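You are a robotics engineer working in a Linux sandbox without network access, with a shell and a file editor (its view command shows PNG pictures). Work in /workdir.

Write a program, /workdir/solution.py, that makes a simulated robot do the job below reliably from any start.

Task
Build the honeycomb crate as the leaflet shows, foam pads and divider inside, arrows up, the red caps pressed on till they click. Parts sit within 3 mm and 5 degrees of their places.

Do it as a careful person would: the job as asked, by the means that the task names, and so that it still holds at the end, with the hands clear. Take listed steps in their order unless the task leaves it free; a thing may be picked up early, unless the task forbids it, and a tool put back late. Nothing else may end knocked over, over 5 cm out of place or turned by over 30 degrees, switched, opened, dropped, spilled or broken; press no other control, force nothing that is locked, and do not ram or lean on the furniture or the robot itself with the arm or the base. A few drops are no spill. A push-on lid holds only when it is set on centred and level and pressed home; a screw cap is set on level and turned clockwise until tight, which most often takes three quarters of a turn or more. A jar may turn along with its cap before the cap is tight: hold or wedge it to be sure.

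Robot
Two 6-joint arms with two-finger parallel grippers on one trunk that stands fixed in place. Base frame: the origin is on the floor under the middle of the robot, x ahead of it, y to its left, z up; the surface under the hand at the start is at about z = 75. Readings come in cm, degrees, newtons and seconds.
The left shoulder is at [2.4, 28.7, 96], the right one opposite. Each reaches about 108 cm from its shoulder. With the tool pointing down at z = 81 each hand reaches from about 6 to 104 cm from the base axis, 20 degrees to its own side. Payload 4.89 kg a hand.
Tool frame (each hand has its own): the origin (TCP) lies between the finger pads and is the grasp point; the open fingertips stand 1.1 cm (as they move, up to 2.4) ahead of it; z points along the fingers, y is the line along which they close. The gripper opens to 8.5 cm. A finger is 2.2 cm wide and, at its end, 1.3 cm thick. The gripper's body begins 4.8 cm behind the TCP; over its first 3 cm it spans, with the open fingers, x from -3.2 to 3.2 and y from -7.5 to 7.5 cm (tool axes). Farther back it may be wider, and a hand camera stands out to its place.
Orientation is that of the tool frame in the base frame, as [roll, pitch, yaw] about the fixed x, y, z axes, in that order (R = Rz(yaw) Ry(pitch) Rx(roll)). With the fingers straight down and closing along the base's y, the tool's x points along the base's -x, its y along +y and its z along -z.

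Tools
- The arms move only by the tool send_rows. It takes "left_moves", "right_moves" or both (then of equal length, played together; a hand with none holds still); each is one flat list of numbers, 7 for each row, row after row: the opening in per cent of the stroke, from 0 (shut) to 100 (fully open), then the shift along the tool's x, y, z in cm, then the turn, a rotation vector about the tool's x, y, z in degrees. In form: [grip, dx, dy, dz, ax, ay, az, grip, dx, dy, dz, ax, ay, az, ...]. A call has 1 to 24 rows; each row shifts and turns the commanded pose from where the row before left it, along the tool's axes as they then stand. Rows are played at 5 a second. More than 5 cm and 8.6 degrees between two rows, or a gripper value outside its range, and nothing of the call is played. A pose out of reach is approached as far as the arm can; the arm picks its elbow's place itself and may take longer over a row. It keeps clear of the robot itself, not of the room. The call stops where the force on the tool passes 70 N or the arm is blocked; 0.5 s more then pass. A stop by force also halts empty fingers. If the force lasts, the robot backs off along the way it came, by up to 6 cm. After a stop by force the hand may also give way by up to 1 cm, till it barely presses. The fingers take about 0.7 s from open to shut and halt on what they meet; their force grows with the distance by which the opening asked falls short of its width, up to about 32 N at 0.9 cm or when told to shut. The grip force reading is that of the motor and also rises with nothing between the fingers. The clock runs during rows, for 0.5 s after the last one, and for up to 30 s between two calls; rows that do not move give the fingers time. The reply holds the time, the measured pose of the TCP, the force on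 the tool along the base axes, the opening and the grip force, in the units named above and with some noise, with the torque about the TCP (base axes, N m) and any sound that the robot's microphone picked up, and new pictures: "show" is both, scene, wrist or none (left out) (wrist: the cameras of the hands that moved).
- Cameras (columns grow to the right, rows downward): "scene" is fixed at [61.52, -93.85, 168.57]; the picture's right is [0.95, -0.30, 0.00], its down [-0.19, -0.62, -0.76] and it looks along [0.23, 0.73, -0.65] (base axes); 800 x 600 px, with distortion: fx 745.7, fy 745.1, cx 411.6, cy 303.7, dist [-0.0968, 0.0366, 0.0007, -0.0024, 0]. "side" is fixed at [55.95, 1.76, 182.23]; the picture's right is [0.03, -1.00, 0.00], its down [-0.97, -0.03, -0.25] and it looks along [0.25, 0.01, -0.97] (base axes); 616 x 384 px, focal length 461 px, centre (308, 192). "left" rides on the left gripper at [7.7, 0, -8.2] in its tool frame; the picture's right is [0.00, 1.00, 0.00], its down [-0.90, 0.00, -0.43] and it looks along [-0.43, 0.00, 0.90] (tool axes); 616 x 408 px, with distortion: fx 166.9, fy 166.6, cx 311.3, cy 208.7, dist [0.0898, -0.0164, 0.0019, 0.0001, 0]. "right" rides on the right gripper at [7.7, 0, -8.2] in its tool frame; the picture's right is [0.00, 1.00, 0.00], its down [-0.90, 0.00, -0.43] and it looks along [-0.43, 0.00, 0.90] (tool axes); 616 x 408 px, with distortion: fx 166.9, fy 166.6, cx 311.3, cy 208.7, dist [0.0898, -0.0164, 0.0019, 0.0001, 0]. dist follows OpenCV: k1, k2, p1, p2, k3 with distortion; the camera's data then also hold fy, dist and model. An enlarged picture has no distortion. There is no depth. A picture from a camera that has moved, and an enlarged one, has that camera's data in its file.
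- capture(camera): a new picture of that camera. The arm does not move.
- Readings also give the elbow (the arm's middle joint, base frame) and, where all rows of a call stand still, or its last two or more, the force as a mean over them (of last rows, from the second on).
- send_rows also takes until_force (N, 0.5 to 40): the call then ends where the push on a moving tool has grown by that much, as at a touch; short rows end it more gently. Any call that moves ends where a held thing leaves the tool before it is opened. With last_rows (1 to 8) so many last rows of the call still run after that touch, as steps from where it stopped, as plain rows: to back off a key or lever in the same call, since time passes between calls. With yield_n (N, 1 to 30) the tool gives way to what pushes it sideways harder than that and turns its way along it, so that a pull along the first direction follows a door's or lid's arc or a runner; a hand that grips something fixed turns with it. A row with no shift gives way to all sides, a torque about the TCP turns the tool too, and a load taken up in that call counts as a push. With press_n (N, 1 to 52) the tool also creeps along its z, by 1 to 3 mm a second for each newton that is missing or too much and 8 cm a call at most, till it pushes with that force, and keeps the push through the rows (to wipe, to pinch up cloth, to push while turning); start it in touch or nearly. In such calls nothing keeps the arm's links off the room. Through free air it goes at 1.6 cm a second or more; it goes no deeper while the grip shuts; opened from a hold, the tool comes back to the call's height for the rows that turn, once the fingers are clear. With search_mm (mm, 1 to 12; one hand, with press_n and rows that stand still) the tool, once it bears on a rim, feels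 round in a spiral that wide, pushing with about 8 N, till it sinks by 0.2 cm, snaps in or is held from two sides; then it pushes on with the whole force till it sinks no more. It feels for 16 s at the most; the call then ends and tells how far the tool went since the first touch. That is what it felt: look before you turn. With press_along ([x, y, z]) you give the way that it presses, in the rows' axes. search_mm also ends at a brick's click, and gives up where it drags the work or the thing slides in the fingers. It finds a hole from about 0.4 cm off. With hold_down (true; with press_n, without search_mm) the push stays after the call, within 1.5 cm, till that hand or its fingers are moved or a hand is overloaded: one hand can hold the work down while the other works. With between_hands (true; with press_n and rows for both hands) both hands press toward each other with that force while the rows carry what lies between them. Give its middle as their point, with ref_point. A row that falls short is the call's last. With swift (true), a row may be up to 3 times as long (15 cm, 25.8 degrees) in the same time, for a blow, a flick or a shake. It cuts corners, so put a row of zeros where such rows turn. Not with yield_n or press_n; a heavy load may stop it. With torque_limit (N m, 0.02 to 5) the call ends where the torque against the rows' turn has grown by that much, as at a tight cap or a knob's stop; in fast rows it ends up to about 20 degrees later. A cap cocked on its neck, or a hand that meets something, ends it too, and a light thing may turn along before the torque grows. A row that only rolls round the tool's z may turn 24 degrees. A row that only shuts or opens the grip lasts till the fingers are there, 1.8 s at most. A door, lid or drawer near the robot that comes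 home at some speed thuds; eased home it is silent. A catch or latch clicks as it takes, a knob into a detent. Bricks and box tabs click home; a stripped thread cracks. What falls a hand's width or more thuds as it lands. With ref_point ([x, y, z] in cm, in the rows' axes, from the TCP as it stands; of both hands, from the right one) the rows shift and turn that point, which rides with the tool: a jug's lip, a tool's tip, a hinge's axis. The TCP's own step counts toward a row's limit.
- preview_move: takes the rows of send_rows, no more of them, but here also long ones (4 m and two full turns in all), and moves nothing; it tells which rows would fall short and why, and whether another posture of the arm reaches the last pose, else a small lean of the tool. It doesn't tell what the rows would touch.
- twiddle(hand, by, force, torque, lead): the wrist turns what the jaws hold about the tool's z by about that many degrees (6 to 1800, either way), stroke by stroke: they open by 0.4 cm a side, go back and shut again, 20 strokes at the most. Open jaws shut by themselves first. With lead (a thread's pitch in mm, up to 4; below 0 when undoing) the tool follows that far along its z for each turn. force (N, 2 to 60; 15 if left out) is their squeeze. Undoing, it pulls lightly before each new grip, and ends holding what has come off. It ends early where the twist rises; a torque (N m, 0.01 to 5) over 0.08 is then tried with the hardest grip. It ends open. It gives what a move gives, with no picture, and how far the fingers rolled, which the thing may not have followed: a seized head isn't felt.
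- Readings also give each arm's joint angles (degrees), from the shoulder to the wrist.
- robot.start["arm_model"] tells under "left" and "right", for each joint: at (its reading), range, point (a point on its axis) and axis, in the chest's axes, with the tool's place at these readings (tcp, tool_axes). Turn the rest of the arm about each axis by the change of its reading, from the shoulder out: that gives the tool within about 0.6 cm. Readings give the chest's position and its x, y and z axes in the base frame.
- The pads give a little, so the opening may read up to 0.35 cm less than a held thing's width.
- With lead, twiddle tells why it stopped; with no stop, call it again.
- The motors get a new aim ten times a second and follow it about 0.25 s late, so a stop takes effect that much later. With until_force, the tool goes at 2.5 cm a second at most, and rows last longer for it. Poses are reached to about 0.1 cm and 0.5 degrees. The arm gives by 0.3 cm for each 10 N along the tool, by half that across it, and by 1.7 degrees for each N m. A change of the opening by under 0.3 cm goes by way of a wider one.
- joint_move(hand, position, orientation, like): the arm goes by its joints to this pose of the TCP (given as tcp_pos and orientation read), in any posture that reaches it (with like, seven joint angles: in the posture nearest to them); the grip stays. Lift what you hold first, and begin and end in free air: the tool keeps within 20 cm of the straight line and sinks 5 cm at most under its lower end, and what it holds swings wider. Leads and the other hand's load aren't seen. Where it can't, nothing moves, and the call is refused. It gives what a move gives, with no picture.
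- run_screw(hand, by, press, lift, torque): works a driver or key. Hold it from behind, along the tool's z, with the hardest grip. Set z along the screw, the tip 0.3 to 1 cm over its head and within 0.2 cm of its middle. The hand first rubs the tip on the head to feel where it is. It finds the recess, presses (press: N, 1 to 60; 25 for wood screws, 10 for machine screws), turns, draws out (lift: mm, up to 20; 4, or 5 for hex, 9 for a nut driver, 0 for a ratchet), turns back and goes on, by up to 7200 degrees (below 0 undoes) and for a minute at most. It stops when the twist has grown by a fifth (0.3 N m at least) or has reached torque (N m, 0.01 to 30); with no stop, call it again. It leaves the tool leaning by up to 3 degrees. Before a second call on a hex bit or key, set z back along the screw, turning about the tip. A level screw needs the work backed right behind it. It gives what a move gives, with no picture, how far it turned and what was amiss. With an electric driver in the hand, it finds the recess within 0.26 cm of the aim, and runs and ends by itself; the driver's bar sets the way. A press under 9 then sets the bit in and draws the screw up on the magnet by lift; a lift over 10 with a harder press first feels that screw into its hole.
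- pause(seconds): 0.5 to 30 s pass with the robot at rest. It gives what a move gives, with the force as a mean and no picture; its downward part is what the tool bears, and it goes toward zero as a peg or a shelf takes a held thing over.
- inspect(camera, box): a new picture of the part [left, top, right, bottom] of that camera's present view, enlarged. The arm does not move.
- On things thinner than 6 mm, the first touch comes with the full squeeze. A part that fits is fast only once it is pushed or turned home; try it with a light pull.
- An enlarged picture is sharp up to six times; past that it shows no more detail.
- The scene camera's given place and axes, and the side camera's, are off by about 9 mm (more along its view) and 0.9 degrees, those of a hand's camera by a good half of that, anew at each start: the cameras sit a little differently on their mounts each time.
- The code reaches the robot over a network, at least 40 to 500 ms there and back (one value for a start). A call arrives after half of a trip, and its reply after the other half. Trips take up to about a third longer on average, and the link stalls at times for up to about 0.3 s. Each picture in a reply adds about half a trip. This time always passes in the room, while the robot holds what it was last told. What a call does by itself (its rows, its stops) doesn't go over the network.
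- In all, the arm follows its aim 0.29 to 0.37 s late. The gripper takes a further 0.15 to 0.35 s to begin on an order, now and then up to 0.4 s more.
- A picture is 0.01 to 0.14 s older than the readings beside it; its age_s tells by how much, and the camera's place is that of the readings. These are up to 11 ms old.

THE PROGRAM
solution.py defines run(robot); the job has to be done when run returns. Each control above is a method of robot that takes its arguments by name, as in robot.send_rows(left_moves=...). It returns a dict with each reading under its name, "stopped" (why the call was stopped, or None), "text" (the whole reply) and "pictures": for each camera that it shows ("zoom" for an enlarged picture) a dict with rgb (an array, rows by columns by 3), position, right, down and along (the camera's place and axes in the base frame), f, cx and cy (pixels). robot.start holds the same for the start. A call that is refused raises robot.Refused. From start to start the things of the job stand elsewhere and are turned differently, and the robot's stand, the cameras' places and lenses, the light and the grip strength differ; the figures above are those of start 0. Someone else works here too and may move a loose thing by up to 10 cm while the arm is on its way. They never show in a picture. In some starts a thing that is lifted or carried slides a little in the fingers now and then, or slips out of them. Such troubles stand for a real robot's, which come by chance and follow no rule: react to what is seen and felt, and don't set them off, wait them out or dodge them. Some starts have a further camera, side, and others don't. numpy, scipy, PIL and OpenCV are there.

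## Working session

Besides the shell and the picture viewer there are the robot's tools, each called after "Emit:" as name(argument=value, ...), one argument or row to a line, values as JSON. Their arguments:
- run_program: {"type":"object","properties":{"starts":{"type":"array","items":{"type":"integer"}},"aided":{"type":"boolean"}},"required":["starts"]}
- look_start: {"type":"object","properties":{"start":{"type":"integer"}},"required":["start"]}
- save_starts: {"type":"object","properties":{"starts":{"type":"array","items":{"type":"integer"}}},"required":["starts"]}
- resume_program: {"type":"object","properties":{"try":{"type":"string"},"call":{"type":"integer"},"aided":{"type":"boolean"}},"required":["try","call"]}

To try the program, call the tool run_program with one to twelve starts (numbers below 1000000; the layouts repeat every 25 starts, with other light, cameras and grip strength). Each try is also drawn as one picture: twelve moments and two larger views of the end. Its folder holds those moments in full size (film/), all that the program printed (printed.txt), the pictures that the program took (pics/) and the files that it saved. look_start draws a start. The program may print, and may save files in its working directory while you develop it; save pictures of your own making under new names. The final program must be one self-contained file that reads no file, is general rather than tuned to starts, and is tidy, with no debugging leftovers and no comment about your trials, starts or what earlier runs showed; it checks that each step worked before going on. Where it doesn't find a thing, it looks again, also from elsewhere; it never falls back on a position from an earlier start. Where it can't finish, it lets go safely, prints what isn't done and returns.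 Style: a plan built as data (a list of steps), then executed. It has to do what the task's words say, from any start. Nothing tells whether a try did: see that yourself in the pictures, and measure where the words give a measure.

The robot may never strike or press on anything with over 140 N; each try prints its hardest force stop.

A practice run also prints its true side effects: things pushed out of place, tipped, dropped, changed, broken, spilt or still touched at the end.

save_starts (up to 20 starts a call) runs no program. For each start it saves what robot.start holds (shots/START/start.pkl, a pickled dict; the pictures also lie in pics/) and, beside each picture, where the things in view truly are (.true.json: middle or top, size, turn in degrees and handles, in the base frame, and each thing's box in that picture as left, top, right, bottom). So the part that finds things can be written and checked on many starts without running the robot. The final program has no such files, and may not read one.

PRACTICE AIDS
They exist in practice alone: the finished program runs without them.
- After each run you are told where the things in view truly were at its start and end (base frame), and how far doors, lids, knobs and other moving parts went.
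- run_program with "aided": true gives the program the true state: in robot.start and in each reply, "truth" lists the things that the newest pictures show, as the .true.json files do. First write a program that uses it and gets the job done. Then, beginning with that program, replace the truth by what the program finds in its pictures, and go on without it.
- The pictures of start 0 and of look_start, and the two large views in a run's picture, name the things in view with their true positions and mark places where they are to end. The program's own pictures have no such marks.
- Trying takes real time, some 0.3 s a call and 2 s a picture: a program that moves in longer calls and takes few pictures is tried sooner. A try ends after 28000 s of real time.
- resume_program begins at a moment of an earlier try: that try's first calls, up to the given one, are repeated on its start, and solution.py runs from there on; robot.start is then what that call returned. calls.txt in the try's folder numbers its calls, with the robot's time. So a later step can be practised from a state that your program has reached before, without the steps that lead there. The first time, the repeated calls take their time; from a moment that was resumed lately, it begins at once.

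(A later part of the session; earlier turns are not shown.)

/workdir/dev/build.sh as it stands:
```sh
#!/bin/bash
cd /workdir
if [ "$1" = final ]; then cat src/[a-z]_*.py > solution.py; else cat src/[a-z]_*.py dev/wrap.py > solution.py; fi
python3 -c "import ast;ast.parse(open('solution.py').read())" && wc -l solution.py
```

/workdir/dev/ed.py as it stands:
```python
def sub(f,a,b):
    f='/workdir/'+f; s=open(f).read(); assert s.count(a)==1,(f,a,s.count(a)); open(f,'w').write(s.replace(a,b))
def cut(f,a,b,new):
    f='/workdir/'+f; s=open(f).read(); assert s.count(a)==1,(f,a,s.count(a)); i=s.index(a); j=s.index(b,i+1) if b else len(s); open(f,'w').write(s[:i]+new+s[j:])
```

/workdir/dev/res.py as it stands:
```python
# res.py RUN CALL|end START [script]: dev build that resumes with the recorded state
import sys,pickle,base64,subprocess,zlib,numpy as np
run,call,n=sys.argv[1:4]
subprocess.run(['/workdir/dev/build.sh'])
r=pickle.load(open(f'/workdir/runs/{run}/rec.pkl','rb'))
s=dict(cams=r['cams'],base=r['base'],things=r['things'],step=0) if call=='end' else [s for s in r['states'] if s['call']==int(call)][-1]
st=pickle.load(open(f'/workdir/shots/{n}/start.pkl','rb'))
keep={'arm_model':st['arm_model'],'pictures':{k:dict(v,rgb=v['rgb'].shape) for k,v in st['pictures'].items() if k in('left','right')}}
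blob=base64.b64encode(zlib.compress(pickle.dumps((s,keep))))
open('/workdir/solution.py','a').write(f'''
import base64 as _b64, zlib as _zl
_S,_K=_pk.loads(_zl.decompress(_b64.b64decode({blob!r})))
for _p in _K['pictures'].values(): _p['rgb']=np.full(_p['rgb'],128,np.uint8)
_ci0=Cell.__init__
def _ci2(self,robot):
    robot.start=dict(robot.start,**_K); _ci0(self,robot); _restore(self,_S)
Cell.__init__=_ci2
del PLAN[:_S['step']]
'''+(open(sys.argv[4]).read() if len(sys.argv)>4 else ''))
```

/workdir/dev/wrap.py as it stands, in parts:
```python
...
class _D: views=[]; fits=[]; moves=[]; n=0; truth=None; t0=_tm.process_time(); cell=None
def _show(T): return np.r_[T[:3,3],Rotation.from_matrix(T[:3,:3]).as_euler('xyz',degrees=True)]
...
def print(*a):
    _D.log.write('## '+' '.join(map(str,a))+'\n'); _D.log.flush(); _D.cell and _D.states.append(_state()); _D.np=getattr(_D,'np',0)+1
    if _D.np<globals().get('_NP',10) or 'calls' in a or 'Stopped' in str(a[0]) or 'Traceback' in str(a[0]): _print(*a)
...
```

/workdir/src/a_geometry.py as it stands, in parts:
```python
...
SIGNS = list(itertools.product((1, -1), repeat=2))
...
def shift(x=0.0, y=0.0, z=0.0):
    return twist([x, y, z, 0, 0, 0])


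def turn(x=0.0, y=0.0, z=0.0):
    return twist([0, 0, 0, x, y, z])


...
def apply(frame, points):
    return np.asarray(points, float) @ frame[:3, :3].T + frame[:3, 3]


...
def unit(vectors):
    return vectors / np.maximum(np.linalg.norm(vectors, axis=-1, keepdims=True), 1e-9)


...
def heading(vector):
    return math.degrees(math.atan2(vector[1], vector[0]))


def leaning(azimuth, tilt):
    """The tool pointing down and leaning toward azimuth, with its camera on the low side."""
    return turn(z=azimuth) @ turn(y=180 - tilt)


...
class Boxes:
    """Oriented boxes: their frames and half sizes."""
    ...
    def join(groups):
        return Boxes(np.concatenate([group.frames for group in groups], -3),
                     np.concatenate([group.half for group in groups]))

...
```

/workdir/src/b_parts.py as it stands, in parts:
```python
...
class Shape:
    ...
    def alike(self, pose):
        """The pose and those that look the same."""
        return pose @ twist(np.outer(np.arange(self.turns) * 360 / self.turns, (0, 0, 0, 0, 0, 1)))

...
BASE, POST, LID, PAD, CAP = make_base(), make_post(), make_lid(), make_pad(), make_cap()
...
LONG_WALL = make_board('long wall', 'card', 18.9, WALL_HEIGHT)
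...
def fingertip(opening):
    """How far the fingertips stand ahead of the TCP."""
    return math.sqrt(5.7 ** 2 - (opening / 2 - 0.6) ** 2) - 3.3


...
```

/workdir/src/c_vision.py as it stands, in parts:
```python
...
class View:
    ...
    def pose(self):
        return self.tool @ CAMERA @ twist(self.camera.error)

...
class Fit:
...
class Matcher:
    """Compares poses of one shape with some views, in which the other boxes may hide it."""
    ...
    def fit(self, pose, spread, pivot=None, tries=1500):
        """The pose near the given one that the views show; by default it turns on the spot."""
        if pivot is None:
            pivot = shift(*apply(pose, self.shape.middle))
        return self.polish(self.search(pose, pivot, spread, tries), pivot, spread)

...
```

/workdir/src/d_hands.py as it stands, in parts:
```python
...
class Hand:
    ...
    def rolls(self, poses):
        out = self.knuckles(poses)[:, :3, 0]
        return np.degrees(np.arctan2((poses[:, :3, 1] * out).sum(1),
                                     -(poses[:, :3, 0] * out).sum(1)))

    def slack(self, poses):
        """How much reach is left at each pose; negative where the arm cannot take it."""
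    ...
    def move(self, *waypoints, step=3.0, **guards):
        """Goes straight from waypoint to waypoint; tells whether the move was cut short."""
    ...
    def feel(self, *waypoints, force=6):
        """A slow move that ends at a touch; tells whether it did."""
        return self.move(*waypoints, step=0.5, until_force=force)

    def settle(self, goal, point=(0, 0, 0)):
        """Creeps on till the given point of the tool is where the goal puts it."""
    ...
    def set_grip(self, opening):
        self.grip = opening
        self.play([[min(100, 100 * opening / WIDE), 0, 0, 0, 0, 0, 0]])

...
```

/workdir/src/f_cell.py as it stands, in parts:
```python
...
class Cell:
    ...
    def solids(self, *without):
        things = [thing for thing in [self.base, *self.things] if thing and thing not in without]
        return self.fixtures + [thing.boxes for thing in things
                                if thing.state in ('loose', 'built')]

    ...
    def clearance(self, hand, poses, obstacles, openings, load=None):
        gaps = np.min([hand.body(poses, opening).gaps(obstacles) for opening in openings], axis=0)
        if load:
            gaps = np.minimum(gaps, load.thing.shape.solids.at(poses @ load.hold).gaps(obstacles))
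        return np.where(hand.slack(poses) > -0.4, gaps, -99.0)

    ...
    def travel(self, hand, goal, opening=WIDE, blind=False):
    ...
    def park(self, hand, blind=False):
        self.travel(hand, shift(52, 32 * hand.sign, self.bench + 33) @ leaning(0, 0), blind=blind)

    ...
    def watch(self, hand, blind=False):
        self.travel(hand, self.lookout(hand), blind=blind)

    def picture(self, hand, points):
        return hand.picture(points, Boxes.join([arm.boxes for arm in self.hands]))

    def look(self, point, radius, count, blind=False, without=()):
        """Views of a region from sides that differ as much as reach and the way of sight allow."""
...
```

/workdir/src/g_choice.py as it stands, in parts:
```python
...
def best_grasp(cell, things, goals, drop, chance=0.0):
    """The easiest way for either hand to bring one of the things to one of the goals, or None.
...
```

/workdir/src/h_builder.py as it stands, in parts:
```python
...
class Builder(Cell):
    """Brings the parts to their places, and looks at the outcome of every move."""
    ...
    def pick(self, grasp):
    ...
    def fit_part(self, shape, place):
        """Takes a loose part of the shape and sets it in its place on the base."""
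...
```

View /tmp/m2.png

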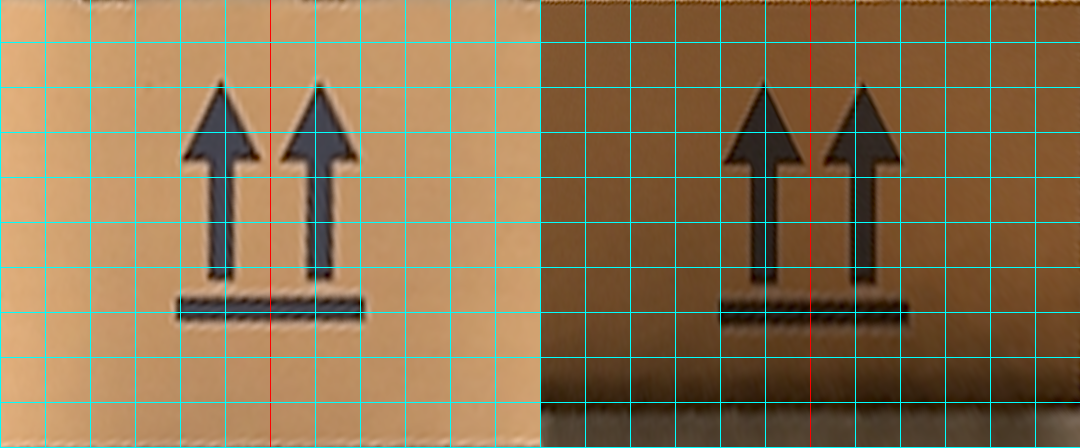

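```bash
cd /workdir && cat > dev/x1.py <<'E'
_NP=99
def _tr(c,h,name):
    c.picture(h,np.zeros((0,3))); t=_D.truth; t=t['things'] if isinstance(t,dict) else t
    print([(x['centre'],x['yaw'],x['tilt']) for x in t if x['name']==name])
def _script(robot):
    c=Builder(robot); L,R=c.hands
    W=np.array([[-0.002,0.142,0.99,79.24],[1,-0.002,0.002,-21.53],[0.002,0.99,-0.142,77.756],[0,0,0,1.]])
    W[:3,:3]=Rotation.from_matrix(W[:3,:3]).as_matrix()
    w=[t for t in c.things if t.state=='lost'][0]; w.pose=W; w.state='loose'
    # corner grip
    b=unit(np.array([1.,0,1])); T=np.eye(4); T[:3,2]=(0,-1,0); T[:3,0]=-b; T[:3,1]=np.cross(T[:3,2],T[:3,0]); T[:3,3]=np.array([-9.45,-0.35+fingertip(5.2),0])+1.5*b
    tool=W@T
    if R.slack(tool[None])[0]<0 or abs(R.rolls(tool[None])[0])>150: tool=tool@turn(z=180)
    c.travel(R,shift(z=4)@tool,7.5); R.feel(tool); R.settle(tool)
    R.set_grip(0); print('corner grip width',R.opening,R.force)
    R.move(R.pose); print(R.opening)
    R.feel(shift(z=3)@R.pose,force=15); print('lifted',R.opening,R.force); _tr(c,R,'long wall')
    R.feel(shift(z=-3)@R.pose); R.set_grip(7.5); R.feel(shift(z=5)@R.pose); _tr(c,R,'long wall')
    # drag on the board
    t=_D.truth; t=t['things'] if isinstance(t,dict) else t
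    ctr=np.array(min((x['centre'] for x in t if x['name']=='long wall'),key=lambda p:p[2]))
    tool=shift(*ctr)@shift(z=0.5)@leaning(0,0)@shift(z=-fingertip(4))
    c.travel(R,shift(z=3)@tool,4.0); R.feel(shift(z=-1)@tool,force=3); print('touch',R.pose[:3,3],R.force)
    R.move(shift(y=-3)@R.pose,step=0.5,press_n=4); print('dragged',R.pose[:3,3],R.force); _tr(c,R,'long wall')
    R.move(R.pose@turn(z=10),step=0.5,press_n=4); print('turned',R.pose[:3,3],R.force); _tr(c,R,'long wall')
    R.move(R.pose@turn(z=-10),step=0.5,press_n=4); print('turned',R.pose[:3,3],R.force)
    R.move(shift(z=5)@R.pose); _tr(c,R,'long wall')
    # drag on the near pad
    pad=min((t for t in c.things if t.shape is PAD),key=lambda t:t.pose[0,3])
    tool=shift(*apply(pad.pose,(0,0,2)))@leaning(180-1e-3,0)@shift(z=-fingertip(4))
    print(c.clearance(R,tool[None],Boxes.join([*c.solids(pad)]),[4.0]))
    tool=shift(*apply(pad.pose,(0,0,2)))@shift(x=-1)@leaning(0,0)@shift(z=-fingertip(4))
    print(c.clearance(R,tool[None],Boxes.join([*c.solids(pad)]),[4.0]))
    c.travel(R,shift(z=3)@tool,4.0); _tr(c,R,'foam pad'); R.feel(shift(z=-1)@tool,force=3); print('touch',R.pose[:3,3],R.force)
    R.move(shift(-0.5,1.0)@R.pose,step=0.3,press_n=3); print('dragged',R.pose[:3,3],R.force)
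    R.move(shift(z=3)@R.pose); _tr(c,R,'foam pad')
E
python3 dev/res.py 015_start0 end 0 dev/x1.py
```

```text
1703 solution.py
```

Emit:
resume_program(
  try="015_start0",
  call=383,
  aided=true,
)

```text
start 0: the program ran to its end; ended at 901 s after 0 calls; force stops 0; side effects: none; picture: runs/017_start0/film.png
truly, at the start (base frame, cm): corner post middle [90.5, -16.0, 82.1], turned -90.0 degrees; corner post middle [90.5, -20.0, 82.1], turned 0.0 degrees; corner post middle [89.5, -25.0, 82.1], turned 90.0 degrees; corner post middle [89.5, -31.0, 82.1], turned 180.0 degrees; short wall middle [66.4, -24.5, 80.8], turned -90.0 degrees; short wall middle [69.7, -24.5, 80.8], turned -90.0 degrees; white divider middle [73.0, -24.5, 80.0], turned -90.0 degrees; long wall middle [76.3, -24.5, 80.8], turned -90.0 degrees; long wall middle [79.6, -24.5, 80.8], turned -90.0 degrees; foam pad middle [89.0, 31.0, 76.0], turned -90.0 degrees; foam pad middle [97.9, 31.8, 76.0], turned -91.0 degrees; crate lid middle [75.2, 37.7, 77.2], turned -89.0 degrees; corner cap middle [91.2, 17.8, 75.9], turned -25.0 degrees; corner cap middle [91.8, 8.1, 75.9], turned -12.0 degrees; corner cap middle [91.0, 1.1, 75.9], turned 27.0 degrees; corner cap middle [93.0, -4.8, 75.9], turned 6.0 degrees
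truly, at the end (base frame, cm): corner post middle [90.9, 10.9, 76.5], turned 149.0 degrees; corner post middle [90.5, -20.0, 82.1], turned 0.0 degrees; corner post middle [89.5, -25.0, 82.1], turned 90.0 degrees; corner post middle [81.9, -6.0, 86.6], turned 90.0 degrees; short wall middle [66.4, -24.5, 80.8], turned -90.0 degrees; short wall middle [69.7, -24.5, 80.8], turned -90.0 degrees; white divider middle [73.0, -24.5, 80.0], turned -90.0 degrees; long wall middle [76.3, -24.5, 80.8], turned -90.0 degrees; long wall middle [79.6, -24.5, 80.8], turned -90.0 degrees; foam pad middle [78.5, 3.9, 81.3], turned -90.0 degrees; foam pad middle [71.5, 4.0, 81.3], turned -90.0 degrees; crate lid middle [75.2, 37.7, 77.2], turned -89.0 degrees; corner cap middle [89.1, 41.9, 75.9], turned -9.0 degrees; corner cap middle [89.0, 35.9, 75.9], turned -12.0 degrees; corner cap middle [89.0, 30.0, 75.9], turned 27.0 degrees; corner cap middle [94.8, 41.7, 75.9], turned 82.0 degrees
Traceback (most recent call last):
  File "solution.py", line 1698, in run
    try: globals().get('_script',_run)(_Robot(robot))
         ~~~~~~~~~~~~~~~~~~~~~~~~~~~~~^^^^^^^^^^^^^^^
  File "solution.py", line 1721, in _script
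    w=[t for t in c.things if t.state=='lost'][0]; w.pose=W; w.state='loose'
      ~~~~~~~~~~~~~~~~~~~~~~~~~~~~~~~~~~~~~~~~^^^
IndexError: list index out of range

calls 0 pictures 0 cpu 0 clock 900.7
```

```bash
cd /workdir && python3 - <<'E'
exec(open('/workdir/dev/ed.py').read())
sub('dev/res.py',"s=dict(cams=r['cams'],base=r['base'],things=r['things'],step=0) if call=='end' else","s=dict(cams=r['cams'],base=np.array([[0,-1,0,75.2],[1,0,0,4],[0,0,1,80.3],[0,0,0,1.]]),things=[(a,h,h,'loose') for a,p,h,_ in r['things']],step=2) if call=='home' else")
E
cat > dev/x1.py <<'E'
_NP=99
def _tr(c,h,name,quiet=False):
    c.picture(h,np.zeros((0,3))); t=_D.truth; t=t['things'] if isinstance(t,dict) else t
    t=[x for x in t if x['name']==name and (x['tilt']>5 or 'wall' not in name)]
    if not quiet: print([(x['centre'],x['yaw'],x['tilt']) for x in t])
    return t
def _script(robot):
    c=Builder(robot); L,R=c.hands
    for h in c.hands: c.park(h)
    c.fit_part(PAD,shift(0,3.7))
    pad=[t for t in c.things if t.state=='built'][0]
    tool=shift(*apply(pad.pose,(0,0,2)))@leaning(0,0)@shift(z=-fingertip(6))
    c.travel(L,shift(z=3)@tool,6.0); _tr(c,L,'foam pad'); L.feel(shift(z=-1)@tool,force=3); print('touch',L.pose[:3,3],L.force)
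    L.move(shift(-0.5,1.0)@L.pose@turn(z=3),step=0.3,press_n=3); print('dragged',L.pose[:3,3],L.force)
    L.move(shift(z=3)@L.pose); _tr(c,L,'foam pad')
    c.watch(L)
    w=max((t for t in c.things if t.shape is LONG_WALL),key=lambda t:t.pose[0,3])
    g=best_grasp(c,[w],LONG_WALL.alike(w.pose),0); c.pick(g)
    R.move(shift(3.5,-2,0)@R.pose); R.move(shift(*R.pose[:3,3])@turn(y=20)@shift(*-R.pose[:3,3])@R.pose); R.feel(shift(z=-4)@R.pose,force=2)
    R.load=None; R.set_grip(8.5); R.move(shift(z=12)@R.pose); w.state='lost'
    views=c.look(np.array([87,-26,77.]),14,3)
    t=_tr(c,R,'long wall')[0]
    m=Matcher(LONG_WALL,views,c.solids())
    f=max((m.fit(shift(*t['centre'])@turn(y=a)@turn(z=90)@shift(*-LONG_WALL.middle),(1,1,1,10,10,10),tries=4000) for a in (t['tilt'],180-t['tilt'])),key=Fit.merit); W=f.pose; print(_show(W),f.edges)
    if W[2,1]<0: W=W@turn(z=180)
    b=unit(np.array([1.,0,1])); T=np.eye(4); T[:3,2]=(0,-1,0); T[:3,0]=-b; T[:3,1]=np.cross(T[:3,2],T[:3,0]); T[:3,3]=np.array([-9.45,-0.35+fingertip(5.2),0])+1.5*b
    tool=W@T
    if R.slack(tool[None])[0]<0 or abs(R.rolls(tool[None])[0])>150: tool=tool@turn(z=180)
    c.travel(R,shift(z=4)@tool,7.5); R.feel(tool); R.settle(tool); print(R.pose[:3,3]-tool[:3,3])
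    R.set_grip(0); print('corner grip width',R.opening,R.force)
    R.move(R.pose); print(R.opening)
    R.feel(shift(z=3)@R.pose,force=15); print('lifted',R.opening,R.force); _tr(c,R,'long wall')
    R.feel(shift(z=-3)@R.pose); R.set_grip(7.5); R.feel(shift(z=5)@R.pose); t=_tr(c,R,'long wall')[0]
    tool=shift(*t['centre'])@shift(z=0.5)@leaning(0,0)@shift(z=-fingertip(4))
    c.travel(R,shift(z=3)@tool,4.0); R.feel(shift(z=-1)@tool,force=3); print('touch',R.pose[:3,3],R.force)
    R.move(shift(y=-3)@R.pose,step=0.5,press_n=4); print('dragged',R.pose[:3,3],R.force); _tr(c,R,'long wall')
    R.move(R.pose@turn(z=10),step=0.5,press_n=4); print('turned',R.pose[:3,3],R.force); _tr(c,R,'long wall')
    R.move(shift(z=5)@R.pose); _tr(c,R,'long wall')
E
python3 dev/res.py 016_start3 home 3 dev/x1.py
```

```text
1703 solution.py
```

Emit:
run_program(
  starts=[3],
  aided=true,
)

```text
start 3: the program ran to its end; ended at 166 s after 71 calls; force stops 0; side effects: kd foam1 is still touched; picture: runs/018_start3/film.png
truly, at the start (base frame, cm): corner post middle [90.5, -16.0, 82.1], turned -90.0 degrees; corner post middle [90.5, -20.0, 82.1], turned 0.0 degrees; corner post middle [89.5, -25.0, 82.1], turned 90.0 degrees; corner post middle [89.5, -31.0, 82.1], turned 180.0 degrees; short wall middle [66.4, -24.5, 80.8], turned -90.0 degrees; short wall middle [69.7, -24.5, 80.8], turned -90.0 degrees; white divider middle [73.0, -24.5, 80.0], turned -90.0 degrees; long wall middle [76.3, -24.5, 80.8], turned -90.0 degrees; long wall middle [79.6, -24.5, 80.8], turned -90.0 degrees; foam pad middle [87.2, 35.3, 76.0], turned -78.0 degrees; foam pad middle [97.1, 36.6, 76.0], turned -93.0 degrees; crate lid middle [72.3, 37.4, 77.2], turned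 -90.0 degrees; corner cap middle [90.4, 15.6, 75.9], turned -29.0 degrees; corner cap middle [95.2, 7.3, 75.9], turned 7.0 degrees; corner cap middle [90.1, 8.5, 75.9], turned -20.0 degrees; corner cap middle [92.3, -1.1, 75.9], turned 2.0 degrees
truly, at the end (base frame, cm): corner post middle [90.5, -16.0, 82.1], turned -90.0 degrees; corner post middle [90.5, -20.0, 82.1], turned 0.0 degrees; corner post middle [89.5, -25.0, 82.1], turned 90.0 degrees; corner post middle [89.5, -31.0, 82.1], turned 180.0 degrees; short wall middle [66.4, -24.5, 80.8], turned -90.0 degrees; short wall middle [69.7, -24.5, 80.8], turned -90.0 degrees; white divider middle [73.0, -24.5, 80.0], turned -90.0 degrees; long wall middle [76.3, -24.5, 80.8], turned -90.0 degrees; long wall middle [79.6, -24.5, 80.8], turned -90.0 degrees; foam pad middle [75.8, 15.1, 81.8], turned -139.0 degrees; foam pad middle [71.6, 4.3, 85.6], turned -90.0 degrees; crate lid middle [72.3, 37.4, 77.2], turned -90.0 degrees; corner cap middle [90.4, 15.6, 75.9], turned -29.0 degrees; corner cap middle [95.2, 7.3, 75.9], turned 7.0 degrees; corner cap middle [90.1, 8.5, 75.9], turned -20.0 degrees; corner cap middle [92.3, -1.1, 75.9], turned 2.0 degrees
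  #12 left [74.49, 10.08, 88.97] [ 0.2  0.2 -1.6] stopped in row 15 (left hand): the held thing left the tool; the comma []
the pad slipped out of the fingers; trying again
the pad is not to be found; trying again
the pad is not to be found; trying again
the pad is not to be found; trying again
the pad is not to be found; trying again
the pad does not go into its place; trying again
there is no free way for the hand; trying again
there is no free way for the hand; trying again
Traceback (most recent call last):
  File "solution.py", line 1698, in run
    try: globals().get('_script',_run)(_Robot(robot))
         ~~~~~~~~~~~~~~~~~~~~~~~~~~~~~^^^^^^^^^^^^^^^
  File "solution.py", line 1722, in _script
    c.fit_part(PAD,shift(0,3.7))
    ~~~~~~~~~~^^^^^^^^^^^^^^^^^^
  File "solution.py", line 1501, in fit_part
    raise Trouble(f'the {shape.name} could not be fitted')
<run_path>.Trouble: the pad could not be fitted

calls 71 pictures 23 cpu 40 clock 166.0
```

```bash
cd /workdir && python3 - <<'E'
exec(open('/workdir/dev/ed.py').read())
sub('dev/x1.py',"""    c.fit_part(PAD,shift(0,3.7))
    pad=[t for t in c.things if t.state=='built'][0]
""","""    pad=min((t for t in c.things if t.shape is PAD),key=lambda t:t.pose[0,3])
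""")
sub('dev/x1.py',"@leaning(0,0)@shift(z=-fingertip(6))","@leaning(12,0)@shift(z=-fingertip(6))")
sub('dev/x1.py',"shift(-0.5,1.0)@L.pose@turn(z=3)","shift(-1,2.0)@L.pose@turn(z=6)")
E
python3 dev/res.py 016_start3 home 3 dev/x1.py
```

```text
1703 solution.py
```

Emit:
run_program(
  starts=[3],
  aided=true,
)

```text
start 3: the program ran to its end; ended at 96 s after 48 calls; force stops 0; side effects: none; picture: runs/019_start3/film.png
truly, at the start (base frame, cm): corner post middle [90.5, -16.0, 82.1], turned -90.0 degrees; corner post middle [90.5, -20.0, 82.1], turned 0.0 degrees; corner post middle [89.5, -25.0, 82.1], turned 90.0 degrees; corner post middle [89.5, -31.0, 82.1], turned 180.0 degrees; short wall middle [66.4, -24.5, 80.8], turned -90.0 degrees; short wall middle [69.7, -24.5, 80.8], turned -90.0 degrees; white divider middle [73.0, -24.5, 80.0], turned -90.0 degrees; long wall middle [76.3, -24.5, 80.8], turned -90.0 degrees; long wall middle [79.6, -24.5, 80.8], turned -90.0 degrees; foam pad middle [87.2, 35.3, 76.0], turned -78.0 degrees; foam pad middle [97.1, 36.6, 76.0], turned -93.0 degrees; crate lid middle [72.3, 37.4, 77.2], turned -90.0 degrees; corner cap middle [90.4, 15.6, 75.9], turned -29.0 degrees; corner cap middle [95.2, 7.3, 75.9], turned 7.0 degrees; corner cap middle [90.1, 8.5, 75.9], turned -20.0 degrees; corner cap middle [92.3, -1.1, 75.9], turned 2.0 degrees
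truly, at the end (base frame, cm): corner post middle [90.5, -16.0, 82.1], turned -90.0 degrees; corner post middle [90.6, -19.9, 82.1], turned 0.0 degrees; corner post middle [91.4, -24.9, 82.3], turned 90.0 degrees; corner post middle [91.4, -31.1, 82.3], turned -180.0 degrees; short wall middle [66.4, -24.5, 80.8], turned -90.0 degrees; short wall middle [69.7, -24.5, 80.8], turned -90.0 degrees; white divider middle [73.0, -24.5, 80.0], turned -90.0 degrees; long wall middle [75.4, -26.1, 80.8], turned -90.0 degrees; long wall middle [83.8, -26.5, 78.4], turned -90.0 degrees; foam pad middle [86.8, 35.9, 76.0], turned -78.0 degrees; foam pad middle [97.1, 36.6, 76.0], turned -93.0 degrees; crate lid middle [72.3, 37.4, 77.2], turned -90.0 degrees; corner cap middle [90.4, 15.6, 75.9], turned -29.0 degrees; corner cap middle [95.2, 7.3, 75.9], turned 7.0 degrees; corner cap middle [90.1, 8.5, 75.9], turned -20.0 degrees; corner cap middle [92.3, -1.1, 75.9], turned 2.0 degrees
[([87.2, 35.3, 76.0], -78.0, 0), ([97.1, 36.6, 76.0], -93.0, 0)]
touch [87.2  35.53 78.87] [0.8 0.2 1. ]
dragged [86.18 37.54 78.87] [ 0.8 -1.2  2.3]
[([86.8, 35.9, 76.0], -78.0, 0), ([97.1, 36.6, 76.0], -93.0, 0)]
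[([83.8, -26.5, 78.4], -90.0, 76)]
[ 78.92 -26.48  77.28  76.41  -0.28  89.87] 0.9282051282051282
  #30 right [79.79, -34.44, 84.46] [ 3.1  5.1 26.3]  []
[0.59 0.27 5.83]
corner grip width 3.85 [2.  0.4 6.5]
3.85
lifted 3.06 [-0.3  0.3  0.5]
[([83.8, -26.5, 78.4], -90.0, 76)]
[([75.4, -24.6, 80.8], -90.0, 12), ([83.8, -26.5, 78.4], -90.0, 76)]
  #41 right [75.52, -24.73, 87.93] [-3.  -1.1 25. ]  []
touch [ 75.53 -24.62  87.99] [-0.2  1.7  4.6]
dragged [ 75.48 -27.6   87.96] [-0.4  0.9  3.5]
[([75.4, -26.1, 80.8], -90.0, 12), ([83.8, -26.5, 78.4], -90.0, 76)]
turned [ 75.51 -27.73  87.96] [-1.1  1.2  3.4]
[([75.3, -26.1, 80.8], -90.0, 13), ([83.8, -26.5, 78.4], -90.0, 76)]
[([75.4, -26.1, 80.8], -90.0, 12), ([83.8, -26.5, 78.4], -90.0, 76)]
calls 48 pictures 12 cpu 8 clock 96.1
```

```bash
cd /workdir && cat > dev/x1.py <<'E'
_NP=99
def _tr(c,h,name,quiet=False):
    c.picture(h,np.zeros((0,3))); t=_D.truth; t=t['things'] if isinstance(t,dict) else t
    t=[x for x in t if x['name']==name and (x['tilt']>5 or 'wall' not in name)]
    if not quiet: print([(x['centre'],x['yaw'],x['tilt']) for x in t])
    return t
def _script(robot):
    c=Builder(robot); L,R=c.hands
    for h in c.hands: c.park(h)
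    lid=[t for t in c.things if t.shape is LID][0]
    corner=min((apply(lid.pose,(x*12.5,y*9.2,0)) for x,y in SIGNS),key=lambda p:p[0]+p[1])
    b=unit((lid.pose[:3,0]*np.sign(lid.pose[:3,0]@(lid.middle-corner))+lid.pose[:3,1]*np.sign(lid.pose[:3,1]@(lid.middle-corner))))
    tool=shift(*(corner+1.5*b))@shift(z=0.3+fingertip(4.5))@leaning(heading(b),0)
    c.travel(L,shift(z=4)@tool,7.0); L.feel(tool); L.settle(tool); print(L.pose[:3,3]-tool[:3,3]); _tr(c,L,'crate lid')
    for w in (5.0,4.6,0):
        L.set_grip(w); print('corner grip',w,'width',L.opening,L.force, c.link.readings['left_gripper_force'])
    L.move(L.pose); print(L.opening); _tr(c,L,'crate lid')
    L.feel(shift(z=2)@L.pose,force=15); print('lifted',L.opening,L.force); _tr(c,L,'crate lid')
    L.feel(shift(z=-2)@L.pose); L.set_grip(7.5); L.feel(shift(z=5)@L.pose); _tr(c,L,'crate lid')
E
python3 dev/res.py 016_start3 home 3 dev/x1.py
```

```text
1703 solution.py
```

Emit:
run_program(
  starts=[3],
  aided=true,
)

```text
start 3: the program ran to its end; ended at 27 s after 17 calls; force stops 0; side effects: none; picture: runs/020_start3/film.png
truly, at the start (base frame, cm): corner post middle [90.5, -16.0, 82.1], turned -90.0 degrees; corner post middle [90.5, -20.0, 82.1], turned 0.0 degrees; corner post middle [89.5, -25.0, 82.1], turned 90.0 degrees; corner post middle [89.5, -31.0, 82.1], turned 180.0 degrees; short wall middle [66.4, -24.5, 80.8], turned -90.0 degrees; short wall middle [69.7, -24.5, 80.8], turned -90.0 degrees; white divider middle [73.0, -24.5, 80.0], turned -90.0 degrees; long wall middle [76.3, -24.5, 80.8], turned -90.0 degrees; long wall middle [79.6, -24.5, 80.8], turned -90.0 degrees; foam pad middle [87.2, 35.3, 76.0], turned -78.0 degrees; foam pad middle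 [97.1, 36.6, 76.0], turned -93.0 degrees; crate lid middle [72.3, 37.4, 77.2], turned -90.0 degrees; corner cap middle [90.4, 15.6, 75.9], turned -29.0 degrees; corner cap middle [95.2, 7.3, 75.9], turned 7.0 degrees; corner cap middle [90.1, 8.5, 75.9], turned -20.0 degrees; corner cap middle [92.3, -1.1, 75.9], turned 2.0 degrees
truly, at the end (base frame, cm): corner post middle [90.5, -16.0, 82.1], turned -90.0 degrees; corner post middle [90.5, -20.0, 82.1], turned 0.0 degrees; corner post middle [89.5, -25.0, 82.1], turned 90.0 degrees; corner post middle [89.5, -31.0, 82.1], turned 180.0 degrees; short wall middle [66.4, -24.5, 80.8], turned -90.0 degrees; short wall middle [69.7, -24.5, 80.8], turned -90.0 degrees; white divider middle [73.0, -24.5, 80.0], turned -90.0 degrees; long wall middle [76.3, -24.5, 80.8], turned -90.0 degrees; long wall middle [79.6, -24.5, 80.8], turned -90.0 degrees; foam pad middle [87.2, 35.3, 76.0], turned -78.0 degrees; foam pad middle [97.1, 36.6, 76.0], turned -93.0 degrees; crate lid middle [74.1, 39.5, 77.2], turned -88.0 degrees; corner cap middle [90.4, 15.6, 75.9], turned -29.0 degrees; corner cap middle [95.2, 7.3, 75.9], turned 7.0 degrees; corner cap middle [90.1, 8.5, 75.9], turned -20.0 degrees; corner cap middle [92.3, -1.1, 75.9], turned 2.0 degrees
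[ 0.04  0.07 -0.04]
[([72.3, 37.4, 77.2], -90.0, 0)]
corner grip 5.0 width 5.06 [-0.3  0.5  0.4] 0.2
corner grip 4.6 width 4.62 [ 0.4  0.6 -0.4] 0.1
corner grip 0 width 0.0 [-0.6  0.   0. ] 17.7
0.0
[([74.1, 39.5, 77.2], -88.0, 0)]
lifted 0.0 [-0.1 -0.1  0.2]
[([74.1, 39.5, 77.2], -88.0, 0)]
[([74.1, 39.5, 77.2], -88.0, 0)]
calls 17 pictures 4 cpu 1 clock 27.1
```

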